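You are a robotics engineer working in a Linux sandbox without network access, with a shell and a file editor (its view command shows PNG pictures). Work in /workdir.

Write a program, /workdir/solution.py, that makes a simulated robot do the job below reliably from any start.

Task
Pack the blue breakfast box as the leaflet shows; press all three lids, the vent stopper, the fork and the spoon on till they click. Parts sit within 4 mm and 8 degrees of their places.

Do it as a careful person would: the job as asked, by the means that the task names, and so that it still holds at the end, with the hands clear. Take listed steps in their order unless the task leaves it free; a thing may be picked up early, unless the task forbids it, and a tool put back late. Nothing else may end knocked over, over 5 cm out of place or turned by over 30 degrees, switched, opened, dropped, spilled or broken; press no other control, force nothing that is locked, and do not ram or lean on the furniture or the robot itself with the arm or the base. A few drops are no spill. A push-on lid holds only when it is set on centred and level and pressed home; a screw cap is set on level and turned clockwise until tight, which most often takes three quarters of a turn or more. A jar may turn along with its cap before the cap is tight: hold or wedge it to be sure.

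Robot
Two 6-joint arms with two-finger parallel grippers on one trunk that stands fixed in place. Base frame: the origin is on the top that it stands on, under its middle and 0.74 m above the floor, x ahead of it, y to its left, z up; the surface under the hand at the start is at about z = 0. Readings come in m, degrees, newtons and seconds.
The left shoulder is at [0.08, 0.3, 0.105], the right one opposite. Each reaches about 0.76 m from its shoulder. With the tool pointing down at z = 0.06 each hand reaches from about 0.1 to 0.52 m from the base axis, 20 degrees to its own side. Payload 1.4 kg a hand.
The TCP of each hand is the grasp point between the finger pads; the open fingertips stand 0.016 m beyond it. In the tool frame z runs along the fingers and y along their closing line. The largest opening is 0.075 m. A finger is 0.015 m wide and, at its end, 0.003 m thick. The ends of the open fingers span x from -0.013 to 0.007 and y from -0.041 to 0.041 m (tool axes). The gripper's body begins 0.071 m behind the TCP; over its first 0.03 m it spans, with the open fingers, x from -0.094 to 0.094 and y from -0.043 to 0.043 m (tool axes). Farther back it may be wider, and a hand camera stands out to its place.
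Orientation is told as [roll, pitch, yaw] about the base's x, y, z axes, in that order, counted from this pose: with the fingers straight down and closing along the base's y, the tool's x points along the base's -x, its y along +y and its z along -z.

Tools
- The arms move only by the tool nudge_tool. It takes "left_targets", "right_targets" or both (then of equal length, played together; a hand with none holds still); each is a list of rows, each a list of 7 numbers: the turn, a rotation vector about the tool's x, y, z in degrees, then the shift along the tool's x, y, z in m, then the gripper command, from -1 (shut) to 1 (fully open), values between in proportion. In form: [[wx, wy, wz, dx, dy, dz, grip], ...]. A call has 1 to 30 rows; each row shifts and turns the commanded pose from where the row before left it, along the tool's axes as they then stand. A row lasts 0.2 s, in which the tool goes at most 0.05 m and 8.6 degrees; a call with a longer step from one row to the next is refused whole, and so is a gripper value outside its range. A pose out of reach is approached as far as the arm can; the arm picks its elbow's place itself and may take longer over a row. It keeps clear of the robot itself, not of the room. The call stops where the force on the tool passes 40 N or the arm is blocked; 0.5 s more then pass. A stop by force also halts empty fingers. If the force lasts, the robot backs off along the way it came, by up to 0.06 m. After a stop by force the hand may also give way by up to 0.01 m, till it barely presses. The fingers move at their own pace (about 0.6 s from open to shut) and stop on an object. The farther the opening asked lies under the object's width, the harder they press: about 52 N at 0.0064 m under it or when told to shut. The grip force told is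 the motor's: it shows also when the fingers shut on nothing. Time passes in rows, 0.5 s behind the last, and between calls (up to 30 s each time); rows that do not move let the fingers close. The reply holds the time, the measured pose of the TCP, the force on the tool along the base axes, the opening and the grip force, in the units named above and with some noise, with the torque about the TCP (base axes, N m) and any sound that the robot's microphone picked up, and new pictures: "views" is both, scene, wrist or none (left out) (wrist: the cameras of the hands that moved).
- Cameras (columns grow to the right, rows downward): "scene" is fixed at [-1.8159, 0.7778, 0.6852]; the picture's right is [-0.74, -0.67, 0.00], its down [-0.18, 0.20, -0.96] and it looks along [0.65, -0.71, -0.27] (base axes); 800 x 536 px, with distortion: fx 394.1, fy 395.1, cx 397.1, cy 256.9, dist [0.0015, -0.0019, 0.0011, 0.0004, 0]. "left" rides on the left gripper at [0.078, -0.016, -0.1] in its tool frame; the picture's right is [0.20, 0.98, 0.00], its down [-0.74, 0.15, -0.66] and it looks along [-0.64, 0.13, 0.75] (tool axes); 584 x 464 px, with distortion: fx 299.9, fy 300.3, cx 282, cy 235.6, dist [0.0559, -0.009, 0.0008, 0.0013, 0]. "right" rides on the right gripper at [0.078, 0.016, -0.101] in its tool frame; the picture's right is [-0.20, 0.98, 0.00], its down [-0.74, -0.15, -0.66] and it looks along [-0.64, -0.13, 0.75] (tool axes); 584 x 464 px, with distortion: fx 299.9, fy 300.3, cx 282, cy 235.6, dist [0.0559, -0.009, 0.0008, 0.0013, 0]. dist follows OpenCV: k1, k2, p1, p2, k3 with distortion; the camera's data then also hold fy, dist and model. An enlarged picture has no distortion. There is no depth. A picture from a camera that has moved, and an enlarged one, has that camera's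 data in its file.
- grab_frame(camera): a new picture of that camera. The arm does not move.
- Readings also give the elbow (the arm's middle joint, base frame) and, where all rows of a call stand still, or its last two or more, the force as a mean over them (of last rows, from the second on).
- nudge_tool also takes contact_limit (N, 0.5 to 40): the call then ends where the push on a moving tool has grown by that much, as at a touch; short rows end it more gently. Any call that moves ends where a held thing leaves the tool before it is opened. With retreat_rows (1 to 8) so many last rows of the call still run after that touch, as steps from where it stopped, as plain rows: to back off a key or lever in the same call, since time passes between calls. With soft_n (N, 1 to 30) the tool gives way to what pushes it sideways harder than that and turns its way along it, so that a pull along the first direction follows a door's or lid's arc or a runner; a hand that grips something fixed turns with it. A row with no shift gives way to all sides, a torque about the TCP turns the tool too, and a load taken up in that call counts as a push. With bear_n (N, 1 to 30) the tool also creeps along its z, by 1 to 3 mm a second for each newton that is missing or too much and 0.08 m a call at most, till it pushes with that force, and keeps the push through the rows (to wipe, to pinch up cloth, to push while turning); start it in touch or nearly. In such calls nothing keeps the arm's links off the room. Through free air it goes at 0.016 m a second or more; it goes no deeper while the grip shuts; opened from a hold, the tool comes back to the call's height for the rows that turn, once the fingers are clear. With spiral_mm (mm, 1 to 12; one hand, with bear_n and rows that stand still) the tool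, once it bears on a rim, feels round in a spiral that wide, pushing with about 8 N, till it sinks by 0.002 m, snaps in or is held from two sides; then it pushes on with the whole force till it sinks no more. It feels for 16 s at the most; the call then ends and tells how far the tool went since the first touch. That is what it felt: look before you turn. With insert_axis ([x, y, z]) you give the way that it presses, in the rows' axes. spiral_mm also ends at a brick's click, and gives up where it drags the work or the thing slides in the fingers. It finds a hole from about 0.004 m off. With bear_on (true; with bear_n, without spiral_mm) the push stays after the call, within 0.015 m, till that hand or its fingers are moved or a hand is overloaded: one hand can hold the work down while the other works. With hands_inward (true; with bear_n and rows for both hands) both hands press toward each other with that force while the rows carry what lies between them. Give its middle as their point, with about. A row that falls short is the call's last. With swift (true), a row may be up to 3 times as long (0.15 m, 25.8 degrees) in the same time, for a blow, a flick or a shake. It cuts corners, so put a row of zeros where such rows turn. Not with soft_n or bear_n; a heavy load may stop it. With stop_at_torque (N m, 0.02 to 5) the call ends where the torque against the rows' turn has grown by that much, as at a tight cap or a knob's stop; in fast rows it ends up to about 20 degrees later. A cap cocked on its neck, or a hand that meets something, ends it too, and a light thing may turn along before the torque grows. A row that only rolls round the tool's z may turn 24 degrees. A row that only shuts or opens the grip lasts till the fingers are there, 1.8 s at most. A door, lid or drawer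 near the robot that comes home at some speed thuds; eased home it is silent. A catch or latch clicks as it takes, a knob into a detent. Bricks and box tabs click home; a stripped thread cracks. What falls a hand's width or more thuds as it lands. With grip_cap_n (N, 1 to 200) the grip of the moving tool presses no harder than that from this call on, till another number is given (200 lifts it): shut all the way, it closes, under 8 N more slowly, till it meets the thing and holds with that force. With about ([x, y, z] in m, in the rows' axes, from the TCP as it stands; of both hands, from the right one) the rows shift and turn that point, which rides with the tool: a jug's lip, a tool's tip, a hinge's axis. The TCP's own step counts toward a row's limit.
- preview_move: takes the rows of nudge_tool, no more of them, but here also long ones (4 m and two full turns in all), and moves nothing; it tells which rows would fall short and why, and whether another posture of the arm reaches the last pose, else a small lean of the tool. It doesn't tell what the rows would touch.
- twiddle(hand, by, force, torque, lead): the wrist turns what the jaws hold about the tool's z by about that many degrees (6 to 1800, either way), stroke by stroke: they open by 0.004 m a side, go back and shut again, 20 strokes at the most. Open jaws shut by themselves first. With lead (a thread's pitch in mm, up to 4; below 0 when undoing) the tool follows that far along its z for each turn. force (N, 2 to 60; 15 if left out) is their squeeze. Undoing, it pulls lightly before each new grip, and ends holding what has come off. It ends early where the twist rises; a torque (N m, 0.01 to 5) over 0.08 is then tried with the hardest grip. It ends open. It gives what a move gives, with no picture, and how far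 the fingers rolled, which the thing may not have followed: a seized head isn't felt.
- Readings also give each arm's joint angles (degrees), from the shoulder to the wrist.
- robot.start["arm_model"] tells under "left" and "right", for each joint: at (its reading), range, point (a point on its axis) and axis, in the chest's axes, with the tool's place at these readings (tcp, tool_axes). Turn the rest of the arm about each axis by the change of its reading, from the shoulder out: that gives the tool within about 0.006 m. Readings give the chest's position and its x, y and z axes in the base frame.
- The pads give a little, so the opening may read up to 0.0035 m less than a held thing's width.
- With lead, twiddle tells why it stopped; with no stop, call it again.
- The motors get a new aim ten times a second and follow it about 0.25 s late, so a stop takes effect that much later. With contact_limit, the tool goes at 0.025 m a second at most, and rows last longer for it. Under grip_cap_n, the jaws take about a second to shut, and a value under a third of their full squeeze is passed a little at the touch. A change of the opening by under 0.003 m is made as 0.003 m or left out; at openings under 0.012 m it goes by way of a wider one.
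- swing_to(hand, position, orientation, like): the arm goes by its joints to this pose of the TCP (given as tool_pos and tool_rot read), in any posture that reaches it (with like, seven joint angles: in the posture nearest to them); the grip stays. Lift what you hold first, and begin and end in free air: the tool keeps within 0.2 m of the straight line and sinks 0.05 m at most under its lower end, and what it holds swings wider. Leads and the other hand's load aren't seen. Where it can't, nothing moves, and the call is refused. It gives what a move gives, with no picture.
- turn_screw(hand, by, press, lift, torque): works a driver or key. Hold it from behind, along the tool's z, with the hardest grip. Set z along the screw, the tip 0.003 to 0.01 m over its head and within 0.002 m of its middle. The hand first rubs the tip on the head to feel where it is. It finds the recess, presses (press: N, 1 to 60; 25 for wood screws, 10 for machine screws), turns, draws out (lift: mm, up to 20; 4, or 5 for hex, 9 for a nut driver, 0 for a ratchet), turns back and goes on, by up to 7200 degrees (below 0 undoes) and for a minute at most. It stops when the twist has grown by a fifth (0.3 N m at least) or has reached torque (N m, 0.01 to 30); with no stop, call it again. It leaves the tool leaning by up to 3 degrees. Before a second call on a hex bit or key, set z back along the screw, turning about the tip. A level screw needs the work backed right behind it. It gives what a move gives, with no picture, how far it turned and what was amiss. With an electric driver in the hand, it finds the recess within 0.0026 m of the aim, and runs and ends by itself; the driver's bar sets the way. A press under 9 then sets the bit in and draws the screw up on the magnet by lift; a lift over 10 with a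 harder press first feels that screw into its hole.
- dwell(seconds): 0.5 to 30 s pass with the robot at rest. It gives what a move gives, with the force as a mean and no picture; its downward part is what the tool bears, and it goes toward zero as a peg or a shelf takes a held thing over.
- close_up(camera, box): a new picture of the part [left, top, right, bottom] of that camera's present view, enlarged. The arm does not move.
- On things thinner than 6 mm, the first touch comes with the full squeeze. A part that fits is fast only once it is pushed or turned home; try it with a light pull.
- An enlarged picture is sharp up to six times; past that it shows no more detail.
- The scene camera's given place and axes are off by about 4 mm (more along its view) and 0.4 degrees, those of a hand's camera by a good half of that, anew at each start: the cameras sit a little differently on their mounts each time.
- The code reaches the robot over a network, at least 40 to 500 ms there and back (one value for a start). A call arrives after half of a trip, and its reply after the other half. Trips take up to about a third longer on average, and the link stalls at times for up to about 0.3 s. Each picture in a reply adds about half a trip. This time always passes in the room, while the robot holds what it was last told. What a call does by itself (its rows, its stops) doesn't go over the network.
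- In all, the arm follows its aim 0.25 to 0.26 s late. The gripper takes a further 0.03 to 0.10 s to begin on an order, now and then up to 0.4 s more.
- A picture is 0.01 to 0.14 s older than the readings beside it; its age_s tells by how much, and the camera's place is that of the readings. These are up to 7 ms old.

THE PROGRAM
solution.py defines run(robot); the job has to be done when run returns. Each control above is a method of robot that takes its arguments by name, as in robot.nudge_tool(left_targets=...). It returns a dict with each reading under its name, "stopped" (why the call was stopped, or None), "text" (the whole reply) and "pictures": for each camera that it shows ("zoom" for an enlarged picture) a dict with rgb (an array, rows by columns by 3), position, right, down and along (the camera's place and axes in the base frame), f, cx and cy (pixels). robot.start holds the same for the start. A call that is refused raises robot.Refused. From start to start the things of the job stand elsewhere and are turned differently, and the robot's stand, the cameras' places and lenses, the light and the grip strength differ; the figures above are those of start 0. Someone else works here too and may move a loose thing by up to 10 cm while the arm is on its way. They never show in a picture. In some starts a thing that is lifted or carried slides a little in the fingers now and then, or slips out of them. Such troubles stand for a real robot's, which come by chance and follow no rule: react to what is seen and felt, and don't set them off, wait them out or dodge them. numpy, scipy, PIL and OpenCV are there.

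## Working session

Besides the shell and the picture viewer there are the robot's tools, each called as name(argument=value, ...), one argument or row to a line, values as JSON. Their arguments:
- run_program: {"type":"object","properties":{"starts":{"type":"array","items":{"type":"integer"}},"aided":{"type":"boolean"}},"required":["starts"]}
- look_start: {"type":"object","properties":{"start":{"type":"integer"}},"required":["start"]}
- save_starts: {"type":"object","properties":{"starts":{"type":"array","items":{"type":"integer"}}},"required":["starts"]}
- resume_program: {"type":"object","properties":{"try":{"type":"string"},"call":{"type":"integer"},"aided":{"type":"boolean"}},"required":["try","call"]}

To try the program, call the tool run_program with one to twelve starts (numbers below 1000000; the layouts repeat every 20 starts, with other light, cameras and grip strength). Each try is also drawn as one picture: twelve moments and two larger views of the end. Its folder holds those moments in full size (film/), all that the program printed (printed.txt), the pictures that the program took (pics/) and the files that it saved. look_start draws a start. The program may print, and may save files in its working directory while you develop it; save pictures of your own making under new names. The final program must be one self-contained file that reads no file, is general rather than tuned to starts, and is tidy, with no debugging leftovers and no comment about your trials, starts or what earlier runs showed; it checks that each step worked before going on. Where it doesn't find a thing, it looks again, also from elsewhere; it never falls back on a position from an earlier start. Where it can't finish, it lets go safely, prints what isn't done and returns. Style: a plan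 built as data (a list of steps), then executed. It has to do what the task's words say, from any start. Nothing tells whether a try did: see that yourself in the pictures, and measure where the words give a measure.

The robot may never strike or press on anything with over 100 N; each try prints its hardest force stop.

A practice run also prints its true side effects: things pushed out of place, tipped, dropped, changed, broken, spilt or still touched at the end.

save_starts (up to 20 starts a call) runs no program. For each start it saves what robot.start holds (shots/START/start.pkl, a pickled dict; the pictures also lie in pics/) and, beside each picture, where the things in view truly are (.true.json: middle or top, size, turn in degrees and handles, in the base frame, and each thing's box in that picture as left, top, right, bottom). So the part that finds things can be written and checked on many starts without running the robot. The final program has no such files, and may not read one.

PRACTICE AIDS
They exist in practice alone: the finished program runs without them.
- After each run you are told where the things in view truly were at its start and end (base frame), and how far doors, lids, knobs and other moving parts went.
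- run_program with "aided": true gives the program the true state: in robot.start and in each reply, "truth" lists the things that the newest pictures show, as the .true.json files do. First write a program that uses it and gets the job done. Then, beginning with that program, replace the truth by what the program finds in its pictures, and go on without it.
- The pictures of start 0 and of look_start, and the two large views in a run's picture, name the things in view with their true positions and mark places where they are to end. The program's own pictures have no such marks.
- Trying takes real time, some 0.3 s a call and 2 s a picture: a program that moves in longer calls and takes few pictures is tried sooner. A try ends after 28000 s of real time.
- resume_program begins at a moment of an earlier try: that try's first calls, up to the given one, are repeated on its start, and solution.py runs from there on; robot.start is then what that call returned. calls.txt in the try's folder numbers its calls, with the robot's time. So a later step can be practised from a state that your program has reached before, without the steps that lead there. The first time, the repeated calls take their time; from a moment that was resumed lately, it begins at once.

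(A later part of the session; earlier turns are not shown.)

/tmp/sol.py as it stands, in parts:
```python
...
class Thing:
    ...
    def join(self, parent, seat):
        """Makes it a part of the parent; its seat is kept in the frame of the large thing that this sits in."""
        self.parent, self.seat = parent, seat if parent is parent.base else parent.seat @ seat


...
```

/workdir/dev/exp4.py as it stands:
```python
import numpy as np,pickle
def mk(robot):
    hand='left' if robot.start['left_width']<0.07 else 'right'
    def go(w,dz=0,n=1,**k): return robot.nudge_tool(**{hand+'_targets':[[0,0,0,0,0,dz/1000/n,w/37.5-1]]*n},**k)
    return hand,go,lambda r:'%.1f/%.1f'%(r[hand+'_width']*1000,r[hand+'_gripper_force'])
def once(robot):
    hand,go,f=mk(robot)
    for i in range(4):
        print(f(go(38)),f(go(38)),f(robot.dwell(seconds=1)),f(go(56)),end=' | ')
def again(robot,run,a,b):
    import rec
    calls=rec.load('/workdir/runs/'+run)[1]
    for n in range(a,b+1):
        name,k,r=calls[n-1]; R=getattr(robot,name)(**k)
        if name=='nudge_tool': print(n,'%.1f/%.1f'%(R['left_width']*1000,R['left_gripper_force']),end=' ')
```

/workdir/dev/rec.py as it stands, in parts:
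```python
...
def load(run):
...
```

resume_program(
  try="083_start222",
  call=283,
)

```text
start 222: the program ran to its end; ended at 599 s after 25 calls; force stops 0; side effects: none; picture: runs/089_start222/film.png
truly, at the start (base frame, m): blue breakfast box middle [0.327, -0.044, 0.028], turned -98.0 degrees; long divider middle [0.404, 0.128, 0.033], turned -90.0 degrees; short divider middle [0.259, 0.13, 0.033], turned 0.0 degrees; green dip pot middle [0.151, 0.164, 0.018], turned 115.0 degrees; red dip pot middle [0.234, 0.295, 0.028], turned -90.0 degrees; toasted sandwich middle [0.34, 0.293, 0.026], turned 19.0 degrees; toasted sandwich middle [0.181, 0.005, 0.016], turned -160.0 degrees; green pot lid middle [0.314, 0.21, 0.015], turned -90.0 degrees; red pot lid middle [0.332, 0.384, 0.015], turned -77.0 degrees; box lid middle [0.381, -0.314, 0.026], turned -94.0 degrees; orange fork middle [0.212, -0.285, 0.023], turned -94.0 degrees; orange spoon middle [0.272, -0.289, 0.023], turned -94.0 degrees; grey packing board middle [0.344, 0.235, 0.013], turned -90.0 degrees; black packing board middle [0.319, -0.339, 0.009], turned -94.0 degrees; leaflet middle [0.6, -0.051, 0.133], turned -90.0 degrees; napkin middle [0.326, -0.62, 0.024], its own corners [[0.333, -0.635, 0.001], [0.389, -0.701, 0.005], [0.402, -0.629, 0.031], [0.207, -0.533, 0.003]], 23% lying open
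truly, at the end (base frame, m): blue breakfast box middle [0.327, -0.044, 0.028], turned -98.0 degrees; long divider middle [0.323, -0.066, 0.027], turned -98.0 degrees; short divider middle [0.319, -0.101, 0.027], turned -98.0 degrees; green dip pot middle [0.348, -0.106, 0.022], turned 90.0 degrees; red dip pot middle [0.289, -0.096, 0.022], turned -26.0 degrees; toasted sandwich middle [0.304, -0.003, 0.02], turned -99.0 degrees; toasted sandwich middle [0.181, 0.005, 0.016], turned -160.0 degrees; green pot lid middle [0.348, -0.106, 0.037], turned 69.0 degrees; red pot lid middle [0.289, -0.096, 0.037], turned 170.0 degrees; box lid middle [0.381, -0.314, 0.026], turned -94.0 degrees; orange vent stopper middle [0.155, -0.386, 0.009], turned 113.0 degrees; orange fork middle [0.212, -0.285, 0.023], turned -94.0 degrees; orange spoon middle [0.272, -0.289, 0.023], turned -94.0 degrees; napkin middle [0.326, -0.62, 0.024], its own corners [[0.333, -0.635, 0.001], [0.389, -0.701, 0.005], [0.402, -0.629, 0.031], [0.207, -0.533, 0.003]], 23% lying open; black packing board middle [0.319, -0.339, 0.009], turned -94.0 degrees; grey packing board middle [0.344, 0.235, 0.013], turned -90.0 degrees
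284 40.3/1.4 285 40.3/0.9 286 40.3/1.6 287 40.3/1.1 288 40.3/1.5 289 38.5/0.1 290 38.5/0.1 291 38.5/0.0 294 38.5/0.1 295 38.5/0.1 298 38.5/0.0 299 38.5/0.2 300 38.5/0.1 303 47.4/0.0 304 47.4/0.0 305 47.4/0.0 306 47.4/0.1 307 75.1/0.0
```

```bash
cd /workdir; ./py - <<'EOF'
import cv2,glob,numpy as np
a=sorted(glob.glob('/workdir/runs/089_start222/pics/*zoom.png')); print(a)
b=sorted(glob.glob('/workdir/runs/083_start222/pics/*zoom.png'),key=lambda f:int(f.split('/')[-1].split('_')[0]))
top=[cv2.resize(cv2.imread(f),(500,397)) for f in (a[0],a[4],a[-1])]
bot=[cv2.resize(cv2.imread(f),(500,397)) for f in (b[80],b[84],b[86])]
cv2.imwrite('/workdir/v/a.png',np.vstack([np.hstack(top),np.hstack(bot)]))
EOF
```

```text
['/workdir/runs/089_start222/pics/332_zoom.png', '/workdir/runs/089_start222/pics/333_zoom.png', '/workdir/runs/089_start222/pics/336_zoom.png', '/workdir/runs/089_start222/pics/337_zoom.png', '/workdir/runs/089_start222/pics/341_zoom.png', '/workdir/runs/089_start222/pics/342_zoom.png', '/workdir/runs/089_start222/pics/349_zoom.png']
```

View /workdir/v/a.png

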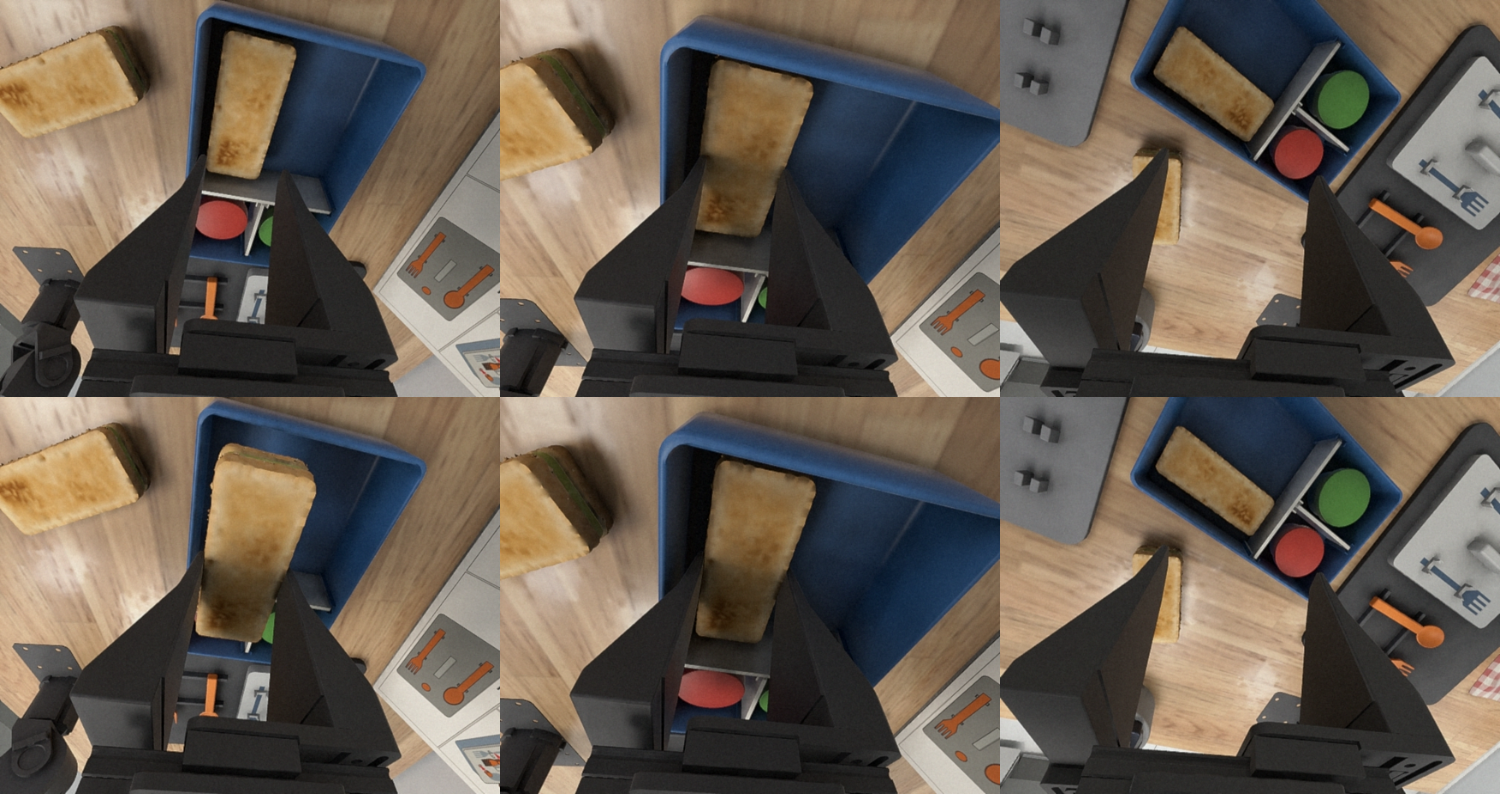

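```bash
cd /workdir; cat > solution.py <<'EOF'
import sys; sys.path.insert(0,'/workdir/dev')
import exp4
def run(robot): exp4.again(robot,'083_start222',303,308)
EOF
```

```text
(no output)
```

resume_program(
  try="083_start222",
  call=302,
)

```text
start 222: the program ran to its end; ended at 611 s after 6 calls; force stops 0; side effects: none; picture: runs/090_start222/film.png
truly, at the start (base frame, m): blue breakfast box middle [0.327, -0.044, 0.028], turned -98.0 degrees; long divider middle [0.404, 0.128, 0.033], turned -90.0 degrees; short divider middle [0.259, 0.13, 0.033], turned 0.0 degrees; green dip pot middle [0.151, 0.164, 0.018], turned 115.0 degrees; red dip pot middle [0.234, 0.295, 0.028], turned -90.0 degrees; toasted sandwich middle [0.34, 0.293, 0.026], turned 19.0 degrees; toasted sandwich middle [0.181, 0.005, 0.016], turned -160.0 degrees; green pot lid middle [0.314, 0.21, 0.015], turned -90.0 degrees; red pot lid middle [0.332, 0.384, 0.015], turned -77.0 degrees; box lid middle [0.381, -0.314, 0.026], turned -94.0 degrees; orange fork middle [0.212, -0.285, 0.023], turned -94.0 degrees; orange spoon middle [0.272, -0.289, 0.023], turned -94.0 degrees; grey packing board middle [0.344, 0.235, 0.013], turned -90.0 degrees; black packing board middle [0.319, -0.339, 0.009], turned -94.0 degrees; leaflet middle [0.6, -0.051, 0.133], turned -90.0 degrees; napkin middle [0.326, -0.62, 0.024], its own corners [[0.333, -0.635, 0.001], [0.389, -0.701, 0.005], [0.402, -0.629, 0.031], [0.207, -0.533, 0.003]], 23% lying open
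truly, at the end (base frame, m): blue breakfast box middle [0.326, -0.044, 0.028], turned -98.0 degrees; long divider middle [0.323, -0.066, 0.027], turned -98.0 degrees; short divider middle [0.318, -0.1, 0.027], turned -98.0 degrees; green dip pot middle [0.348, -0.105, 0.022], turned 91.0 degrees; red dip pot middle [0.288, -0.096, 0.022], turned -26.0 degrees; toasted sandwich middle [0.305, -0.003, 0.02], turned -98.0 degrees; toasted sandwich middle [0.181, 0.005, 0.016], turned -160.0 degrees; green pot lid middle [0.348, -0.105, 0.037], turned 69.0 degrees; red pot lid middle [0.288, -0.096, 0.037], turned 170.0 degrees; box lid middle [0.381, -0.314, 0.026], turned -94.0 degrees; orange vent stopper middle [0.155, -0.386, 0.009], turned 113.0 degrees; orange fork middle [0.212, -0.285, 0.023], turned -94.0 degrees; orange spoon middle [0.272, -0.289, 0.023], turned -94.0 degrees; napkin middle [0.326, -0.62, 0.024], its own corners [[0.333, -0.635, 0.001], [0.389, -0.701, 0.005], [0.402, -0.629, 0.031], [0.207, -0.533, 0.003]], 23% lying open; grey packing board middle [0.344, 0.235, 0.013], turned -90.0 degrees; black packing board middle [0.319, -0.339, 0.009], turned -94.0 degrees
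303 46.6/0.0 304 46.6/0.1 305 46.6/0.0 306 46.6/0.1 307 74.7/0.1
```

```bash
cd /workdir; ./py - <<'EOF'
import cv2,glob,numpy as np
key=lambda f:int(f.split('/')[-1].split('_')[0])
L=lambda r:sorted(glob.glob('/workdir/runs/%s/pics/*zoom.png'%r),key=key)
a,c,b=L('090_start222'),L('089_start222'),L('083_start222')
crop=lambda f:cv2.resize(cv2.imread(f)[:220,130:400],(540,440),interpolation=cv2.INTER_CUBIC)
cv2.imwrite('/workdir/v/a.png',np.hstack([crop(f) for f in (a[-1],c[-1],b[86])]))
EOF
cat runs/090_start222/calls.txt | tail -12; ls runs/090_start222
```

```text
297 593.5 s close_up
298 594.7 s nudge_tool
299 595.5 s nudge_tool
300 596.3 s nudge_tool
301 596.4 s close_up
302 596.6 s close_up
303 597.6 s nudge_tool
304 599.4 s nudge_tool
305 606.0 s nudge_tool
306 607.8 s nudge_tool
307 610.6 s nudge_tool
308 610.6 s close_up
calls.txt
film
film.png
pics
printed.txt
solution.py
```

View /workdir/v/a.png

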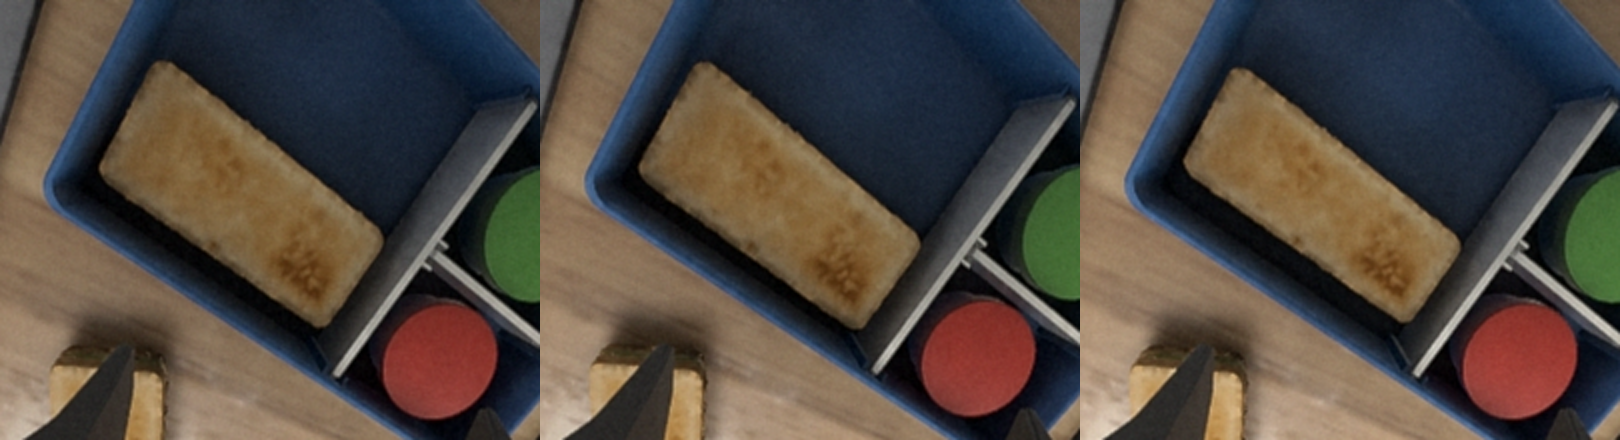

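```bash
cd /workdir; cat > solution.py <<'EOF'
import sys; sys.path.insert(0,'/workdir/dev')
import exp4
def run(robot): exp4.again(robot,'083_start222',304,308)
EOF
```

```text
(no output)
```

resume_program(
  try="083_start222",
  call=303,
)

```text
start 222: the program ran to its end; ended at 611 s after 5 calls; force stops 0; side effects: lunch sandwich1 broken; picture: runs/091_start222/film.png
truly, at the start (base frame, m): blue breakfast box middle [0.327, -0.044, 0.028], turned -98.0 degrees; long divider middle [0.404, 0.128, 0.033], turned -90.0 degrees; short divider middle [0.259, 0.13, 0.033], turned 0.0 degrees; green dip pot middle [0.151, 0.164, 0.018], turned 115.0 degrees; red dip pot middle [0.234, 0.295, 0.028], turned -90.0 degrees; toasted sandwich middle [0.34, 0.293, 0.026], turned 19.0 degrees; toasted sandwich middle [0.181, 0.005, 0.016], turned -160.0 degrees; green pot lid middle [0.314, 0.21, 0.015], turned -90.0 degrees; red pot lid middle [0.332, 0.384, 0.015], turned -77.0 degrees; box lid middle [0.381, -0.314, 0.026], turned -94.0 degrees; orange fork middle [0.212, -0.285, 0.023], turned -94.0 degrees; orange spoon middle [0.272, -0.289, 0.023], turned -94.0 degrees; grey packing board middle [0.344, 0.235, 0.013], turned -90.0 degrees; black packing board middle [0.319, -0.339, 0.009], turned -94.0 degrees; leaflet middle [0.6, -0.051, 0.133], turned -90.0 degrees; napkin middle [0.326, -0.62, 0.024], its own corners [[0.333, -0.635, 0.001], [0.389, -0.701, 0.005], [0.402, -0.629, 0.031], [0.207, -0.533, 0.003]], 23% lying open
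truly, at the end (base frame, m): blue breakfast box middle [0.327, -0.044, 0.028], turned -98.0 degrees; long divider middle [0.323, -0.066, 0.027], turned -98.0 degrees; short divider middle [0.319, -0.101, 0.027], turned -98.0 degrees; green dip pot middle [0.348, -0.106, 0.022], turned 90.0 degrees; red dip pot middle [0.289, -0.096, 0.022], turned -26.0 degrees; toasted sandwich middle [0.306, -0.003, 0.02], turned -98.0 degrees; toasted sandwich middle [0.181, 0.005, 0.016], turned -160.0 degrees; green pot lid middle [0.348, -0.106, 0.037], turned 69.0 degrees; red pot lid middle [0.289, -0.096, 0.037], turned 170.0 degrees; box lid middle [0.381, -0.314, 0.026], turned -94.0 degrees; orange vent stopper middle [0.155, -0.386, 0.009], turned 113.0 degrees; orange fork middle [0.212, -0.285, 0.023], turned -94.0 degrees; orange spoon middle [0.272, -0.289, 0.023], turned -94.0 degrees; napkin middle [0.326, -0.62, 0.024], its own corners [[0.333, -0.635, 0.001], [0.389, -0.701, 0.005], [0.402, -0.629, 0.031], [0.207, -0.533, 0.003]], 23% lying open; grey packing board middle [0.344, 0.235, 0.013], turned -90.0 degrees; black packing board middle [0.319, -0.339, 0.009], turned -94.0 degrees
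304 47.0/0.2 305 47.0/0.0 306 47.0/0.2 307 75.1/0.1
```

```bash
cd /workdir; ./py - <<'EOF'
import cv2,glob,numpy as np
key=lambda f:int(f.split('/')[-1].split('_')[0])
L=lambda r:sorted(glob.glob('/workdir/runs/%s/pics/*zoom.png'%r),key=key)
a,c,b=L('090_start222'),L('091_start222'),L('083_start222')
crop=lambda f:cv2.resize(cv2.imread(f)[:220,130:400],(405,330),interpolation=cv2.INTER_CUBIC)
cv2.imwrite('/workdir/v/a.png',np.hstack([crop(f) for f in (a[-1],c[-1],b[86])]))
EOF
sed -n 300,305p runs/091_start222/calls.txt;  sed -n 300,305p runs/083_start222/calls.txt
```

```text
300 596.3 s nudge_tool
301 596.4 s close_up
302 596.6 s close_up
303 598.1 s nudge_tool
304 599.9 s nudge_tool
305 606.5 s nudge_tool
300 596.3 s nudge_tool
301 596.4 s close_up
302 596.6 s close_up
303 598.1 s nudge_tool
304 599.9 s nudge_tool
305 606.5 s nudge_tool
```

View /workdir/v/a.png

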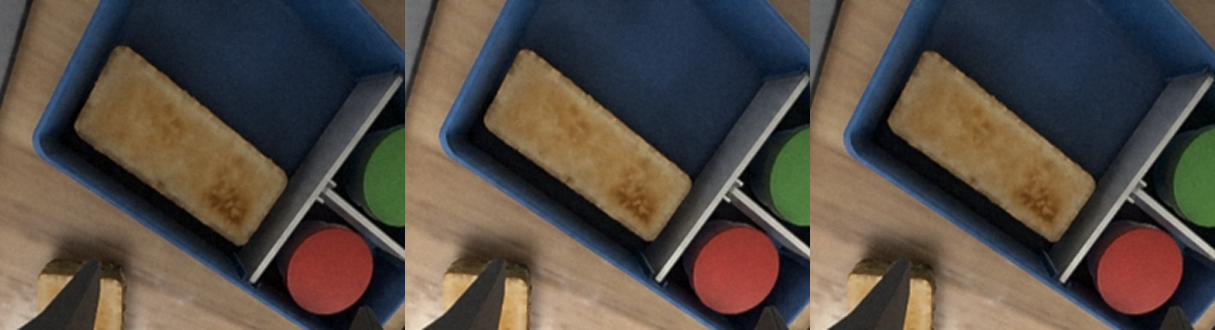

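```bash
cd /workdir; cat > solution.py <<'EOF'
import sys; sys.path.insert(0,'/workdir/dev')
import exp4
def run(robot):
    for i in range(3):
        r=robot.dwell(seconds=1); print(r['left_width'],r['left_gripper_force'],r['left_ft_force'])
    robot.close_up(camera='left',box=[0,0,584,464])
EOF
./py - <<'EOF'
import rec
c=rec.load('/workdir/runs/083_start222')[1]
for n in (284,285,300,303,304): print(n,c[n-1][1] if n!=304 else '',c[n-1][2]['text'][:600],'\n')
EOF
```

```text
284 {'left_targets': [[0.0, 0.0, 0.0, -1.1102230246251565e-16, 2.7755575615628914e-17, -6.938893903907228e-18, 0.01333333333333342]]} t: 565.4
left_tool_pos: [0.3414, 0.292, 0.049]
left_tool_rot: [-0.7, 0.4, 18.2]
left_ft_force: [0.0, 0.4, 0.3]
left_mean force: [-0.53, -0.03, 0.23]
left_torque: [0.05, 0.04, 0.0]
left_width: 0.0403
left_gripper_force: 0.7
left_joint angles: [-1.4, 13.6, 0.0, 106.8, 59.7, 89.2, 16.8]
left_elbow: [0.142, 0.3019, 0.3618]
right_tool_pos: [0.1692, -0.5294, 0.2208]
right_tool_rot: [0.1, -14.0, -65.1]
right_ft_force: [-0.3, -1.5, 1.0]
right_mean force: [0.19, -1.52, 0.89]
right_torque: [-0.01, 0.01, 0.0]
right_width: 0.0747
right_gripper_force: 0.0
right_joint angles: [-64.7, -3.2, 0.0, 84.6, 84.6,  

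285 {'left_targets': [[0.0, 0.0, 0.0, -1.1102230246251565e-16, 2.7755575615628914e-17, -6.938893903907228e-18, 0.01333333333333342]]} t: 566.2
left_tool_pos: [0.3414, 0.292, 0.049]
left_tool_rot: [-0.7, 0.4, 18.2]
left_ft_force: [0.1, 0.1, 0.1]
left_mean force: [0.17, -0.03, -0.13]
left_torque: [0.03, -0.02, 0.02]
left_width: 0.0403
left_gripper_force: 1.4
left_joint angles: [-1.4, 13.6, 0.0, 106.8, 59.7, 89.2, 16.8]
left_elbow: [0.142, 0.3019, 0.3618]
right_tool_pos: [0.1692, -0.5294, 0.2208]
right_tool_rot: [0.1, -14.0, -65.1]
right_ft_force: [0.5, -1.5, -0.1]
right_mean force: [-0.2, -1.11, 0.77]
right_torque: [-0.03, 0.0, -0.02]
right_width: 0.0747
right_gripper_force: 0.0
right_joint angles: [-64.7, -3.2, 0.0, 84.6, 84. 

300 {'left_targets': [[0.034118168172760914, 0.12909397827979638, -0.026093182834390265, 0.0010725953001549035, -1.593010731626432e-05, 0.004565022722614415, 0.01333333333333342]], 'contact_limit': 15} t: 596.3
left_tool_pos: [0.305, -0.0046, 0.045]
left_tool_rot: [-1.2, -0.6, -98.0]
left_ft_force: [1.0, -1.0, 0.6]
left_torque: [-0.03, 0.03, -0.02]
left_width: 0.0403
left_gripper_force: 0.9
left_joint angles: [55.0, 35.7, 0.0, 75.8, 68.9, 88.7, -43.0]
left_elbow: [0.16, 0.1569, 0.3198]
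right_tool_pos: [0.2742, -0.252, 0.191]
right_tool_rot: [-20.8, -39.5, 98.3]
right_ft_force: [1.0, 0.9, 1.3]
right_torque: [-0.02, 0.03, -0.01]
right_width: 0.0747
right_gripper_force: 0.0
right_joint angles: [-8.6, -25.3, 0.0, 113.6, 78.7, 47.8, -94.3]
right_elbow: [-0.032, -0.2861, 0.344]
left joints allow a 

303 {'left_targets': [[0.0, 0.0, 0.0, -1.3877787807814457e-17, 0.0, 0.0, np.float64(0.2533333333333334)]]} t: 598.1
left_tool_pos: [0.3051, -0.0049, 0.0451]
left_tool_rot: [-1.0, -0.7, -98.0]
left_ft_force: [-2.5, 3.1, 0.1]
left_mean force: [-2.58, 3.9, -0.92]
left_torque: [-0.03, 0.01, -0.03]
left_width: 0.047
left_gripper_force: 0.1
left_joint angles: [55.1, 35.5, 0.0, 76.0, 68.6, 88.8, -42.9]
left_elbow: [0.1591, 0.1579, 0.32]
right_tool_pos: [0.2742, -0.252, 0.191]
right_tool_rot: [-20.8, -39.5, 98.3]
right_ft_force: [0.6, 1.1, 0.8]
right_mean force: [0.88, 0.22, 0.34]
right_torque: [-0.03, 0.0, -0.02]
right_width: 0.0747
right_gripper_force: 0.1
right_joint angles: [-8.6, -25.3, 0.0, 113.6, 78 

304  t: 599.9
left_tool_pos: [0.3055, -0.0051, 0.105]
left_tool_rot: [-1.0, -0.8, -98.1]
left_ft_force: [-4.7, 6.0, -2.6]
left_torque: [-0.05, -0.07, 0.0]
left_width: 0.047
left_gripper_force: 0.1
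left_joint angles: [55.1, 35.2, 0.0, 62.8, 82.1, 88.8, -43.0]
left_elbow: [0.1591, 0.159, 0.321]
right_tool_pos: [0.2742, -0.252, 0.191]
right_tool_rot: [-20.8, -39.5, 98.3]
right_ft_force: [0.7, 0.1, 1.2]
right_torque: [0.0, -0.02, -0.03]
right_width: 0.0747
right_gripper_force: 0.0
right_joint angles: [-8.6, -25.3, 0.0, 113.6, 78.7, 47.8, -94.3]
right_elbow: [-0.032, -0.2861, 0.344]
left joints allow a  
```

resume_program(
  try="083_start222",
  call=303,
)

```text
start 222: the program ran to its end; ended at 603 s after 4 calls; force stops 0; side effects: lunch sandwich1 broken; picture: runs/092_start222/film.png
truly, at the start (base frame, m): blue breakfast box middle [0.327, -0.044, 0.028], turned -98.0 degrees; long divider middle [0.404, 0.128, 0.033], turned -90.0 degrees; short divider middle [0.259, 0.13, 0.033], turned 0.0 degrees; green dip pot middle [0.151, 0.164, 0.018], turned 115.0 degrees; red dip pot middle [0.234, 0.295, 0.028], turned -90.0 degrees; toasted sandwich middle [0.34, 0.293, 0.026], turned 19.0 degrees; toasted sandwich middle [0.181, 0.005, 0.016], turned -160.0 degrees; green pot lid middle [0.314, 0.21, 0.015], turned -90.0 degrees; red pot lid middle [0.332, 0.384, 0.015], turned -77.0 degrees; box lid middle [0.381, -0.314, 0.026], turned -94.0 degrees; orange fork middle [0.212, -0.285, 0.023], turned -94.0 degrees; orange spoon middle [0.272, -0.289, 0.023], turned -94.0 degrees; grey packing board middle [0.344, 0.235, 0.013], turned -90.0 degrees; black packing board middle [0.319, -0.339, 0.009], turned -94.0 degrees; leaflet middle [0.6, -0.051, 0.133], turned -90.0 degrees; napkin middle [0.326, -0.62, 0.024], its own corners [[0.333, -0.635, 0.001], [0.389, -0.701, 0.005], [0.402, -0.629, 0.031], [0.207, -0.533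, 0.003]], 23% lying open
truly, at the end (base frame, m): blue breakfast box middle [0.327, -0.044, 0.028], turned -98.0 degrees; long divider middle [0.323, -0.066, 0.027], turned -98.0 degrees; short divider middle [0.319, -0.101, 0.027], turned -98.0 degrees; toasted sandwich middle [0.306, -0.003, 0.02], turned -98.0 degrees; toasted sandwich middle [0.181, 0.005, 0.016], turned -160.0 degrees; green pot lid middle [0.348, -0.106, 0.037], turned 69.0 degrees; red pot lid middle [0.289, -0.096, 0.037], turned 170.0 degrees; box lid middle [0.381, -0.314, 0.026], turned -94.0 degrees; orange vent stopper middle [0.155, -0.386, 0.009], turned 113.0 degrees; orange fork middle [0.212, -0.285, 0.023], turned -94.0 degrees; orange spoon middle [0.272, -0.289, 0.023], turned -94.0 degrees; black packing board middle [0.319, -0.339, 0.009], turned -94.0 degrees; grey packing board middle [0.344, 0.235, 0.013], turned -90.0 degrees; leaflet middle [0.6, -0.051, 0.133], turned -90.0 degrees; napkin middle [0.326, -0.62, 0.024], its own corners [[0.333, -0.635, 0.001], [0.389, -0.701, 0.005], [0.402, -0.629, 0.031], [0.207, -0.533, 0.003]], 23% lying open
0.047 0.1 [-1.6, 1.6, 0.3]
0.047 0.0 [-1.7, 2.3, -0.8]
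0.047 0.1 [-1.4, 1.5, 0.0]
```

```bash
cd /workdir; cat > solution.py <<'EOF'
import sys,time; sys.path.insert(0,'/workdir/dev')
import exp4
def run(robot):
    hand,go,f=exp4.mk(robot)
    time.sleep(0.5)
    r=go(47); print(r['t'],f(r))
    for i in range(3):
        r=robot.dwell(seconds=1); print(f(r),end=' ')
    print(f(go(43.5)),f(go(47)))
EOF
```

```text
(no output)
```

resume_program(
  try="083_start222",
  call=302,
)

```text
start 222: the program ran to its end; ended at 606 s after 6 calls; force stops 0; side effects: lunch sandwich1 broken; lunch box is still touched; picture: runs/093_start222/film.png
truly, at the start (base frame, m): blue breakfast box middle [0.327, -0.044, 0.028], turned -98.0 degrees; long divider middle [0.404, 0.128, 0.033], turned -90.0 degrees; short divider middle [0.259, 0.13, 0.033], turned 0.0 degrees; green dip pot middle [0.151, 0.164, 0.018], turned 115.0 degrees; red dip pot middle [0.234, 0.295, 0.028], turned -90.0 degrees; toasted sandwich middle [0.34, 0.293, 0.026], turned 19.0 degrees; toasted sandwich middle [0.181, 0.005, 0.016], turned -160.0 degrees; green pot lid middle [0.314, 0.21, 0.015], turned -90.0 degrees; red pot lid middle [0.332, 0.384, 0.015], turned -77.0 degrees; box lid middle [0.381, -0.314, 0.026], turned -94.0 degrees; orange fork middle [0.212, -0.285, 0.023], turned -94.0 degrees; orange spoon middle [0.272, -0.289, 0.023], turned -94.0 degrees; grey packing board middle [0.344, 0.235, 0.013], turned -90.0 degrees; black packing board middle [0.319, -0.339, 0.009], turned -94.0 degrees; leaflet middle [0.6, -0.051, 0.133], turned -90.0 degrees; napkin middle [0.326, -0.62, 0.024], its own corners [[0.333, -0.635, 0.001], [0.389, -0.701, 0.005], [0.402, -0.629, 0.031], [0.207, -0.533,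 0.003]], 23% lying open
truly, at the end (base frame, m): blue breakfast box middle [0.326, -0.044, 0.028], turned -98.0 degrees; long divider middle [0.323, -0.066, 0.027], turned -98.0 degrees; short divider middle [0.319, -0.1, 0.027], turned -98.0 degrees; toasted sandwich middle [0.305, -0.002, 0.02], turned -98.0 degrees; toasted sandwich middle [0.181, 0.005, 0.016], turned -160.0 degrees; green pot lid middle [0.348, -0.106, 0.037], turned 69.0 degrees; red pot lid middle [0.289, -0.096, 0.037], turned 170.0 degrees; box lid middle [0.381, -0.314, 0.026], turned -94.0 degrees; orange vent stopper middle [0.155, -0.386, 0.009], turned 113.0 degrees; orange fork middle [0.212, -0.285, 0.023], turned -94.0 degrees; orange spoon middle [0.272, -0.289, 0.023], turned -94.0 degrees; black packing board middle [0.319, -0.339, 0.009], turned -94.0 degrees; grey packing board middle [0.344, 0.235, 0.013], turned -90.0 degrees; leaflet middle [0.6, -0.051, 0.133], turned -90.0 degrees; napkin middle [0.326, -0.62, 0.024], its own corners [[0.333, -0.635, 0.001], [0.389, -0.701, 0.005], [0.402, -0.629, 0.031], [0.207, -0.533, 0.003]], 23% lying open
599.0 47.0/0.1
47.0/0.2 47.0/0.2 47.0/0.1 44.0/0.1 47.0/0.0
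```

```bash
cd /workdir; cat >> dev/exp4.py <<'EOF'
def wall(robot,shifts,n,wide=47,pause=0.5):
    import time
    hand,go,f=mk(robot); rng=np.random.default_rng(3); at=0; y0=np.array(robot.start[hand+'_tool_pos']); first=True
    for s in shifts:
        if not first: go(38)
        r=robot.nudge_tool(**{hand+'_targets':[[0,0,0,0,(s-at)/1000,0,38/37.5-1]]+[[0]*6+[38/37.5-1]]}); at=s
        print('\nshift',s,((np.array(r[hand+'_tool_pos'])-y0)*1000).round(1),f(r),end=': '); first=False
        for i in range(n):
            time.sleep(pause+rng.uniform(0,0.3)); o=go(wide); robot.dwell(seconds=1); go(38); c=go(38); print(f(c),end=' ')
            if c[hand+'_gripper_force']<0.6 and c[hand+'_width']<0.0392: print('DENT'); go(wide); return
    go(wide); robot.dwell(seconds=3)
EOF
cat > solution.py <<'EOF'
import sys,time; sys.path.insert(0,'/workdir/dev')
import exp4
def run(robot): exp4.wall(robot,[4,2,0,-1.5,-3],6)
EOF
```

```text
(no output)
```

resume_program(
  try="083_start222",
  call=302,
)

```text
start 222: the program ran to its end; ended at 620 s after 18 calls; force stops 0; side effects: lunch sandwich1 broken; picture: runs/094_start222/film.png
truly, at the start (base frame, m): blue breakfast box middle [0.327, -0.044, 0.028], turned -98.0 degrees; long divider middle [0.404, 0.128, 0.033], turned -90.0 degrees; short divider middle [0.259, 0.13, 0.033], turned 0.0 degrees; green dip pot middle [0.151, 0.164, 0.018], turned 115.0 degrees; red dip pot middle [0.234, 0.295, 0.028], turned -90.0 degrees; toasted sandwich middle [0.34, 0.293, 0.026], turned 19.0 degrees; toasted sandwich middle [0.181, 0.005, 0.016], turned -160.0 degrees; green pot lid middle [0.314, 0.21, 0.015], turned -90.0 degrees; red pot lid middle [0.332, 0.384, 0.015], turned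 -77.0 degrees; box lid middle [0.381, -0.314, 0.026], turned -94.0 degrees; orange fork middle [0.212, -0.285, 0.023], turned -94.0 degrees; orange spoon middle [0.272, -0.289, 0.023], turned -94.0 degrees; grey packing board middle [0.344, 0.235, 0.013], turned -90.0 degrees; black packing board middle [0.319, -0.339, 0.009], turned -94.0 degrees; leaflet middle [0.6, -0.051, 0.133], turned -90.0 degrees; napkin middle [0.326, -0.62, 0.024], its own corners [[0.333, -0.635, 0.001], [0.389, -0.701, 0.005], [0.402, -0.629, 0.031], [0.207, -0.533, 0.003]], 23% lying open
truly, at the end (base frame, m): blue breakfast box middle [0.327, -0.044, 0.028], turned -98.0 degrees; long divider middle [0.323, -0.066, 0.027], turned -98.0 degrees; short divider middle [0.319, -0.101, 0.027], turned -98.0 degrees; toasted sandwich middle [0.309, -0.004, 0.02], turned -98.0 degrees; toasted sandwich middle [0.181, 0.005, 0.016], turned -160.0 degrees; green pot lid middle [0.348, -0.106, 0.037], turned 69.0 degrees; red pot lid middle [0.289, -0.096, 0.037], turned 170.0 degrees; box lid middle [0.381, -0.314, 0.026], turned -94.0 degrees; orange vent stopper middle [0.155, -0.386, 0.009], turned 113.0 degrees; orange fork middle [0.212, -0.285, 0.023], turned -94.0 degrees; orange spoon middle [0.272, -0.289, 0.023], turned -94.0 degrees; black packing board middle [0.319, -0.339, 0.009], turned -94.0 degrees; grey packing board middle [0.344, 0.235, 0.013], turned -90.0 degrees; leaflet middle [0.6, -0.051, 0.133], turned -90.0 degrees; napkin middle [0.326, -0.62, 0.024], its own corners [[0.333, -0.635, 0.001], [0.389, -0.701, 0.005], [0.402, -0.629, 0.031], [0.207, -0.533, 0.003]], 23% lying open

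shift 4 [ 3.3 -1.3  0.1] 38.1/0.0: 38.1/0.7 37.4/1.2 37.4/0.6 38.9/0.0 DENT
```

```bash
cd /workdir; cat > solution.py <<'EOF'
import sys,time; sys.path.insert(0,'/workdir/dev')
import exp4
def run(robot):
    hand,go,f=exp4.mk(robot)
    for i in range(10):
        r=robot.dwell(seconds=0.5 if i<7 else 5); print(r['t'],f(r),end=' | ')
    print(f(go(47))); robot.dwell(seconds=3); print(f(go(38)),f(go(38)),f(go(47))); robot.dwell(seconds=3)
EOF
```

```text
(no output)
```

resume_program(
  try="083_start222",
  call=302,
)

```text
start 222: the program ran to its end; ended at 632 s after 16 calls; force stops 0; side effects: lunch sandwich1 broken; picture: runs/095_start222/film.png
truly, at the start (base frame, m): blue breakfast box middle [0.327, -0.044, 0.028], turned -98.0 degrees; long divider middle [0.404, 0.128, 0.033], turned -90.0 degrees; short divider middle [0.259, 0.13, 0.033], turned 0.0 degrees; green dip pot middle [0.151, 0.164, 0.018], turned 115.0 degrees; red dip pot middle [0.234, 0.295, 0.028], turned -90.0 degrees; toasted sandwich middle [0.34, 0.293, 0.026], turned 19.0 degrees; toasted sandwich middle [0.181, 0.005, 0.016], turned -160.0 degrees; green pot lid middle [0.314, 0.21, 0.015], turned -90.0 degrees; red pot lid middle [0.332, 0.384, 0.015], turned -77.0 degrees; box lid middle [0.381, -0.314, 0.026], turned -94.0 degrees; orange fork middle [0.212, -0.285, 0.023], turned -94.0 degrees; orange spoon middle [0.272, -0.289, 0.023], turned -94.0 degrees; grey packing board middle [0.344, 0.235, 0.013], turned -90.0 degrees; black packing board middle [0.319, -0.339, 0.009], turned -94.0 degrees; leaflet middle [0.6, -0.051, 0.133], turned -90.0 degrees; napkin middle [0.326, -0.62, 0.024], its own corners [[0.333, -0.635, 0.001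], [0.389, -0.701, 0.005], [0.402, -0.629, 0.031], [0.207, -0.533, 0.003]], 23% lying open
truly, at the end (base frame, m): blue breakfast box middle [0.327, -0.044, 0.028], turned -98.0 degrees; long divider middle [0.323, -0.066, 0.027], turned -98.0 degrees; short divider middle [0.319, -0.101, 0.027], turned -98.0 degrees; toasted sandwich middle [0.306, -0.003, 0.02], turned -98.0 degrees; toasted sandwich middle [0.181, 0.005, 0.016], turned -160.0 degrees; green pot lid middle [0.348, -0.106, 0.037], turned 69.0 degrees; red pot lid middle [0.289, -0.096, 0.037], turned 170.0 degrees; box lid middle [0.381, -0.314, 0.026], turned -94.0 degrees; orange vent stopper middle [0.155, -0.386, 0.009], turned 113.0 degrees; orange fork middle [0.212, -0.285, 0.023], turned -94.0 degrees; orange spoon middle [0.272, -0.289, 0.023], turned -94.0 degrees; black packing board middle [0.319, -0.339, 0.009], turned -94.0 degrees; grey packing board middle [0.344, 0.235, 0.013], turned -90.0 degrees; leaflet middle [0.6, -0.051, 0.133], turned -90.0 degrees; napkin middle [0.326, -0.62, 0.024], its own corners [[0.333, -0.635, 0.001], [0.389, -0.701, 0.005], [0.402, -0.629, 0.031], [0.207, -0.533, 0.003]], 23% lying open
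597.7 37.7/0.1 | 598.8 38.5/1.2 | 599.9 38.5/1.7 | 600.9 38.5/2.3 | 602.0 38.5/2.3 | 603.1 38.5/1.7 | 604.1 38.5/2.0 | 609.7 38.5/2.3 | 615.3 38.5/1.8 | 620.9 38.5/2.0 | 47.4/0.1
37.7/1.9 37.7/2.0 46.6/0.1
```

```bash
cd /workdir; cat > dev/holds2.py <<'EOF'
import sys,glob,rec,os,numpy as np
rows=[]
for d in sorted(glob.glob('/workdir/runs/0[5-9]*_start*')+glob.glob('/workdir/runs/1*_start*')):
    if not os.path.exists(d+'/calls.pkl'): continue
    try: start,calls=rec.load(d)[:2]
    except Exception as e: continue
    for h in ('left','right'):
        cur=None
        for i,c in enumerate(calls):
            if c[0] not in('nudge_tool','dwell') or not isinstance(c[2],dict): continue
            t=c[1].get(h+'_targets'); g=None if t is None else (t[-1][6]+1)*37.5
            if g is not None and abs(g-38)<0.01 and cur is None: cur=[]
            elif g is not None and abs(g-38)>0.01 and cur is not None:
                if len(cur)>2: rows.append((d[-12:],np.array(cur)))
                cur=None
            if cur is not None: cur.append((i+1,c[2]['t'],c[2][h+'_width']*1000,c[2][h+'_gripper_force']))
print(len(rows))
out=[]
for d,a in rows:
    w=a[1,2]; j=np.flatnonzero(np.abs(a[2:,2]-w)>0.9); e=j[0]+2 if len(j) else len(a)
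    out.append((w,a[1:e,3].mean(),len(j)>0,d,int(a[0,0]),' '.join('%.1f/%.1f'%tuple(x[2:]) for x in a[e:e+3]),a[min(e,len(a)-1),1]-a[1,1]))
for lo in np.arange(36,44,0.5):
    s=[o for o in out if lo<=o[0]<lo+0.5]
    if s: print('w%.1f n%d jumps %d  g'%(lo,len(s),sum(o[2] for o in s)),np.sort([o[1] for o in s]).round(1)[[0,len(s)//2,-1]])
for o in sorted(out):
    if o[2]: print('%.1f/%.1f'%o[:2],*o[3:6],'after %.0fs'%o[6])
EOF
./py holds2.py
```

```text
180
w36.0 n1 jumps 0  g [6.3 6.3 6.3]
w36.5 n1 jumps 0  g [3.9 3.9 3.9]
w37.0 n8 jumps 0  g [0.4 3.6 5.4]
w37.5 n23 jumps 0  g [0.5 3.2 4.1]
w38.0 n29 jumps 0  g [2.3 3.3 4. ]
w38.5 n41 jumps 0  g [2.1 2.7 4.3]
w39.0 n21 jumps 0  g [1.8 2.4 3.2]
w39.5 n9 jumps 0  g [1.6 2.5 2.6]
w40.0 n20 jumps 0  g [1.3 1.6 3.2]
w40.5 n10 jumps 3  g [1.3 1.5 3.4]
w41.0 n4 jumps 3  g [1.1 1.3 2. ]
w41.5 n3 jumps 3  g [1.7 2.5 3. ]
w42.0 n1 jumps 1  g [2.2 2.2 2.2]
w42.5 n4 jumps 2  g [1.7 2.2 2.8]
w43.0 n1 jumps 1  g [2.2 2.2 2.2]
w43.5 n3 jumps 3  g [1.3 2.1 2.7]
40.6/1.4 083_start224 430 35.7/0.0 38.7/0.1 after 12s
40.6/2.3 075_start143 388 38.6/0.1 38.4/0.0 after 4s
40.9/1.5 /057_start60 329 36.6/5.4 36.7/6.0 36.6/4.9 after 1s
41.0/1.1 /057_start83 354 39.3/3.4 38.7/3.5 38.7/3.0 after 2s
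41.0/1.2 /057_start86 464 37.8/4.4 37.8/4.1 after 2s
41.0/2.0 /057_start86 500 38.2/1.2 38.2/1.2 after 3s
41.6/1.7 078_start201 410 39.2/2.2 39.2/2.0 39.2/2.4 after 5s
41.7/3.0 065_start106 301 38.7/2.3 38.7/2.5 38.7/3.2 after 5s
41.8/2.5 078_start206 299 37.0/4.6 37.0/4.8 37.0/4.0 after 4s
42.2/2.2 078_start146 291 38.4/2.4 38.4/2.6 38.4/2.5 after 5s
42.5/1.7 078_start206 277 37.0/0.1 37.0/0.4 after 3s
42.5/2.1 /057_start86 404 38.6/3.4 38.6/2.5 after 3s
43.2/2.2 083_start226 278 38.8/4.0 38.8/3.8 38.8/3.3 after 5s
43.7/1.3 065_start126 306 39.8/2.4 39.8/2.1 39.8/2.2 after 5s
43.7/2.1 079_start206 303 40.1/3.1 40.1/2.9 40.1/2.9 after 5s
43.7/2.7 /057_start86 366 36.7/0.2 after 4s
44.1/2.3 /062_start86 9 39.0/4.3 39.0/4.7 39.0/3.9 after 5s
```

```bash
cd /workdir; cat >> dev/exp4.py <<'EOF'
def rolls(robot,angles,n,wide=56):
    import time
    hand,go,f=mk(robot); rng=np.random.default_rng(3); at=0; res={a:[] for a in angles}
    try:
        for i in range(n):
            for a in angles:
                go(wide); d=a-at; at=a
                robot.nudge_tool(**{hand+'_targets':[[d/2,0,0,0,0,0,wide/37.5-1]]*2},about=[0,0,0.016])
                time.sleep(rng.uniform(0,0.1)); go(38); c=go(38); w,g=c[hand+'_width']*1000,c[hand+'_gripper_force']; res[a].append(w)
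                if g+0.8*(w-40)<-0.6: print('weak',i,a,f(c),end=' | ')
    finally:
        for a in angles: print('\n',a,*['%.1f'%w for w in sorted(res[a])],end='')
    go(wide); robot.dwell(seconds=3)
EOF
cat > solution.py <<'EOF'
import sys,time; sys.path.insert(0,'/workdir/dev')
import exp4
def run(robot): exp4.rolls(robot,[0,3,-3,2,-2,5,-5],14)
EOF
```

```text
(no output)
```

resume_program(
  try="083_start222",
  call=283,
)

```text
start 222: the program ran to its end; ended at 1015 s after 394 calls; force stops 0; side effects: lunch sandwich1 broken; picture: runs/096_start222/film.png
truly, at the start (base frame, m): blue breakfast box middle [0.327, -0.044, 0.028], turned -98.0 degrees; long divider middle [0.404, 0.128, 0.033], turned -90.0 degrees; short divider middle [0.259, 0.13, 0.033], turned 0.0 degrees; green dip pot middle [0.151, 0.164, 0.018], turned 115.0 degrees; red dip pot middle [0.234, 0.295, 0.028], turned -90.0 degrees; toasted sandwich middle [0.34, 0.293, 0.026], turned 19.0 degrees; toasted sandwich middle [0.181, 0.005, 0.016], turned -160.0 degrees; green pot lid middle [0.314, 0.21, 0.015], turned -90.0 degrees; red pot lid middle [0.332, 0.384, 0.015], turned -77.0 degrees; box lid middle [0.381, -0.314, 0.026], turned -94.0 degrees; orange fork middle [0.212, -0.285, 0.023], turned -94.0 degrees; orange spoon middle [0.272, -0.289, 0.023], turned -94.0 degrees; grey packing board middle [0.344, 0.235, 0.013], turned -90.0 degrees; black packing board middle [0.319, -0.339, 0.009], turned -94.0 degrees; leaflet middle [0.6, -0.051, 0.133], turned -90.0 degrees; napkin middle [0.326, -0.62, 0.024], its own corners [[0.333, -0.635, 0.001], [0.389, -0.701, 0.005], [0.402, -0.629, 0.031], [0.207, -0.533, 0.003]], 23% lying open
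truly, at the end (base frame, m): blue breakfast box middle [0.327, -0.044, 0.028], turned -98.0 degrees; long divider middle [0.323, -0.066, 0.027], turned -98.0 degrees; short divider middle [0.319, -0.101, 0.027], turned -98.0 degrees; toasted sandwich middle [0.339, 0.293, 0.026], turned 20.0 degrees; toasted sandwich middle [0.181, 0.005, 0.016], turned -160.0 degrees; green pot lid middle [0.348, -0.106, 0.037], turned 69.0 degrees; red pot lid middle [0.289, -0.096, 0.037], turned 170.0 degrees; box lid middle [0.381, -0.314, 0.026], turned -94.0 degrees; orange vent stopper middle [0.155, -0.386, 0.009], turned 113.0 degrees; orange fork middle [0.212, -0.285, 0.023], turned -94.0 degrees; orange spoon middle [0.272, -0.289, 0.023], turned -94.0 degrees; grey packing board middle [0.344, 0.235, 0.013], turned -90.0 degrees; napkin middle [0.326, -0.62, 0.024], its own corners [[0.333, -0.635, 0.001], [0.389, -0.701, 0.005], [0.402, -0.629, 0.031], [0.207, -0.533, 0.003]], 23% lying open; black packing board middle [0.319, -0.339, 0.009], turned -94.0 degrees; leaflet middle [0.6, -0.051, 0.133], turned -90.0 degrees
weak 8 -5 37.7/0.0 | weak 9 5 38.1/0.0 | weak 9 -5 38.1/0.1 | weak 10 5 36.6/0.1 | weak 10 -5 36.6/0.0 | weak 11 0 38.5/0.0 | weak 11 -3 37.4/0.0 | weak 11 2 37.4/0.6 | weak 11 -2 37.4/1.1 | weak 11 5 37.7/0.7 | weak 11 -5 37.7/0.0 | weak 12 0 38.1/0.7 | weak 12 3 37.0/0.4 | weak 12 -3 37.0/0.6 | weak 12 2 37.0/0.1 | weak 12 -2 38.5/0.3 | weak 12 5 37.4/0.1 | weak 12 -5 37.4/0.4 | weak 13 0 37.7/0.9 | weak 13 3 37.7/0.6 | weak 13 -3 36.6/1.0 | weak 13 2 37.0/0.9 | weak 13 -2 37.0/0.4 | weak 13 5 38.1/0.1 | weak 13 -5 38.1/0.0 | 
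 0 36.6 37.0 37.4 37.7 37.7 37.7 38.1 38.5 38.5 39.2 40.0 40.3 40.7 40.7
 3 37.0 37.0 37.0 37.7 37.7 38.1 38.1 38.1 38.9 38.9 38.9 38.9 38.9 39.2
 -3 36.6 37.0 37.4 37.4 37.7 38.5 38.9 39.2 39.2 39.6 39.6 39.6 39.6 40.3
 2 37.0 37.0 37.4 37.4 37.4 37.4 37.7 37.7 38.1 38.5 39.2 39.2 39.2 40.0
 -2 36.6 37.0 37.0 37.4 37.4 37.4 37.4 37.4 37.7 38.5 38.5 38.9 39.2 39.6
 5 36.3 36.6 37.4 37.7 37.7 38.1 38.1 38.5 39.2 39.2 39.2 39.2 39.6 39.6
 -5 36.6 37.4 37.7 37.7 37.7 38.1 38.1 38.1 38.1 39.2 39.2 39.2 40.0 40.0
```

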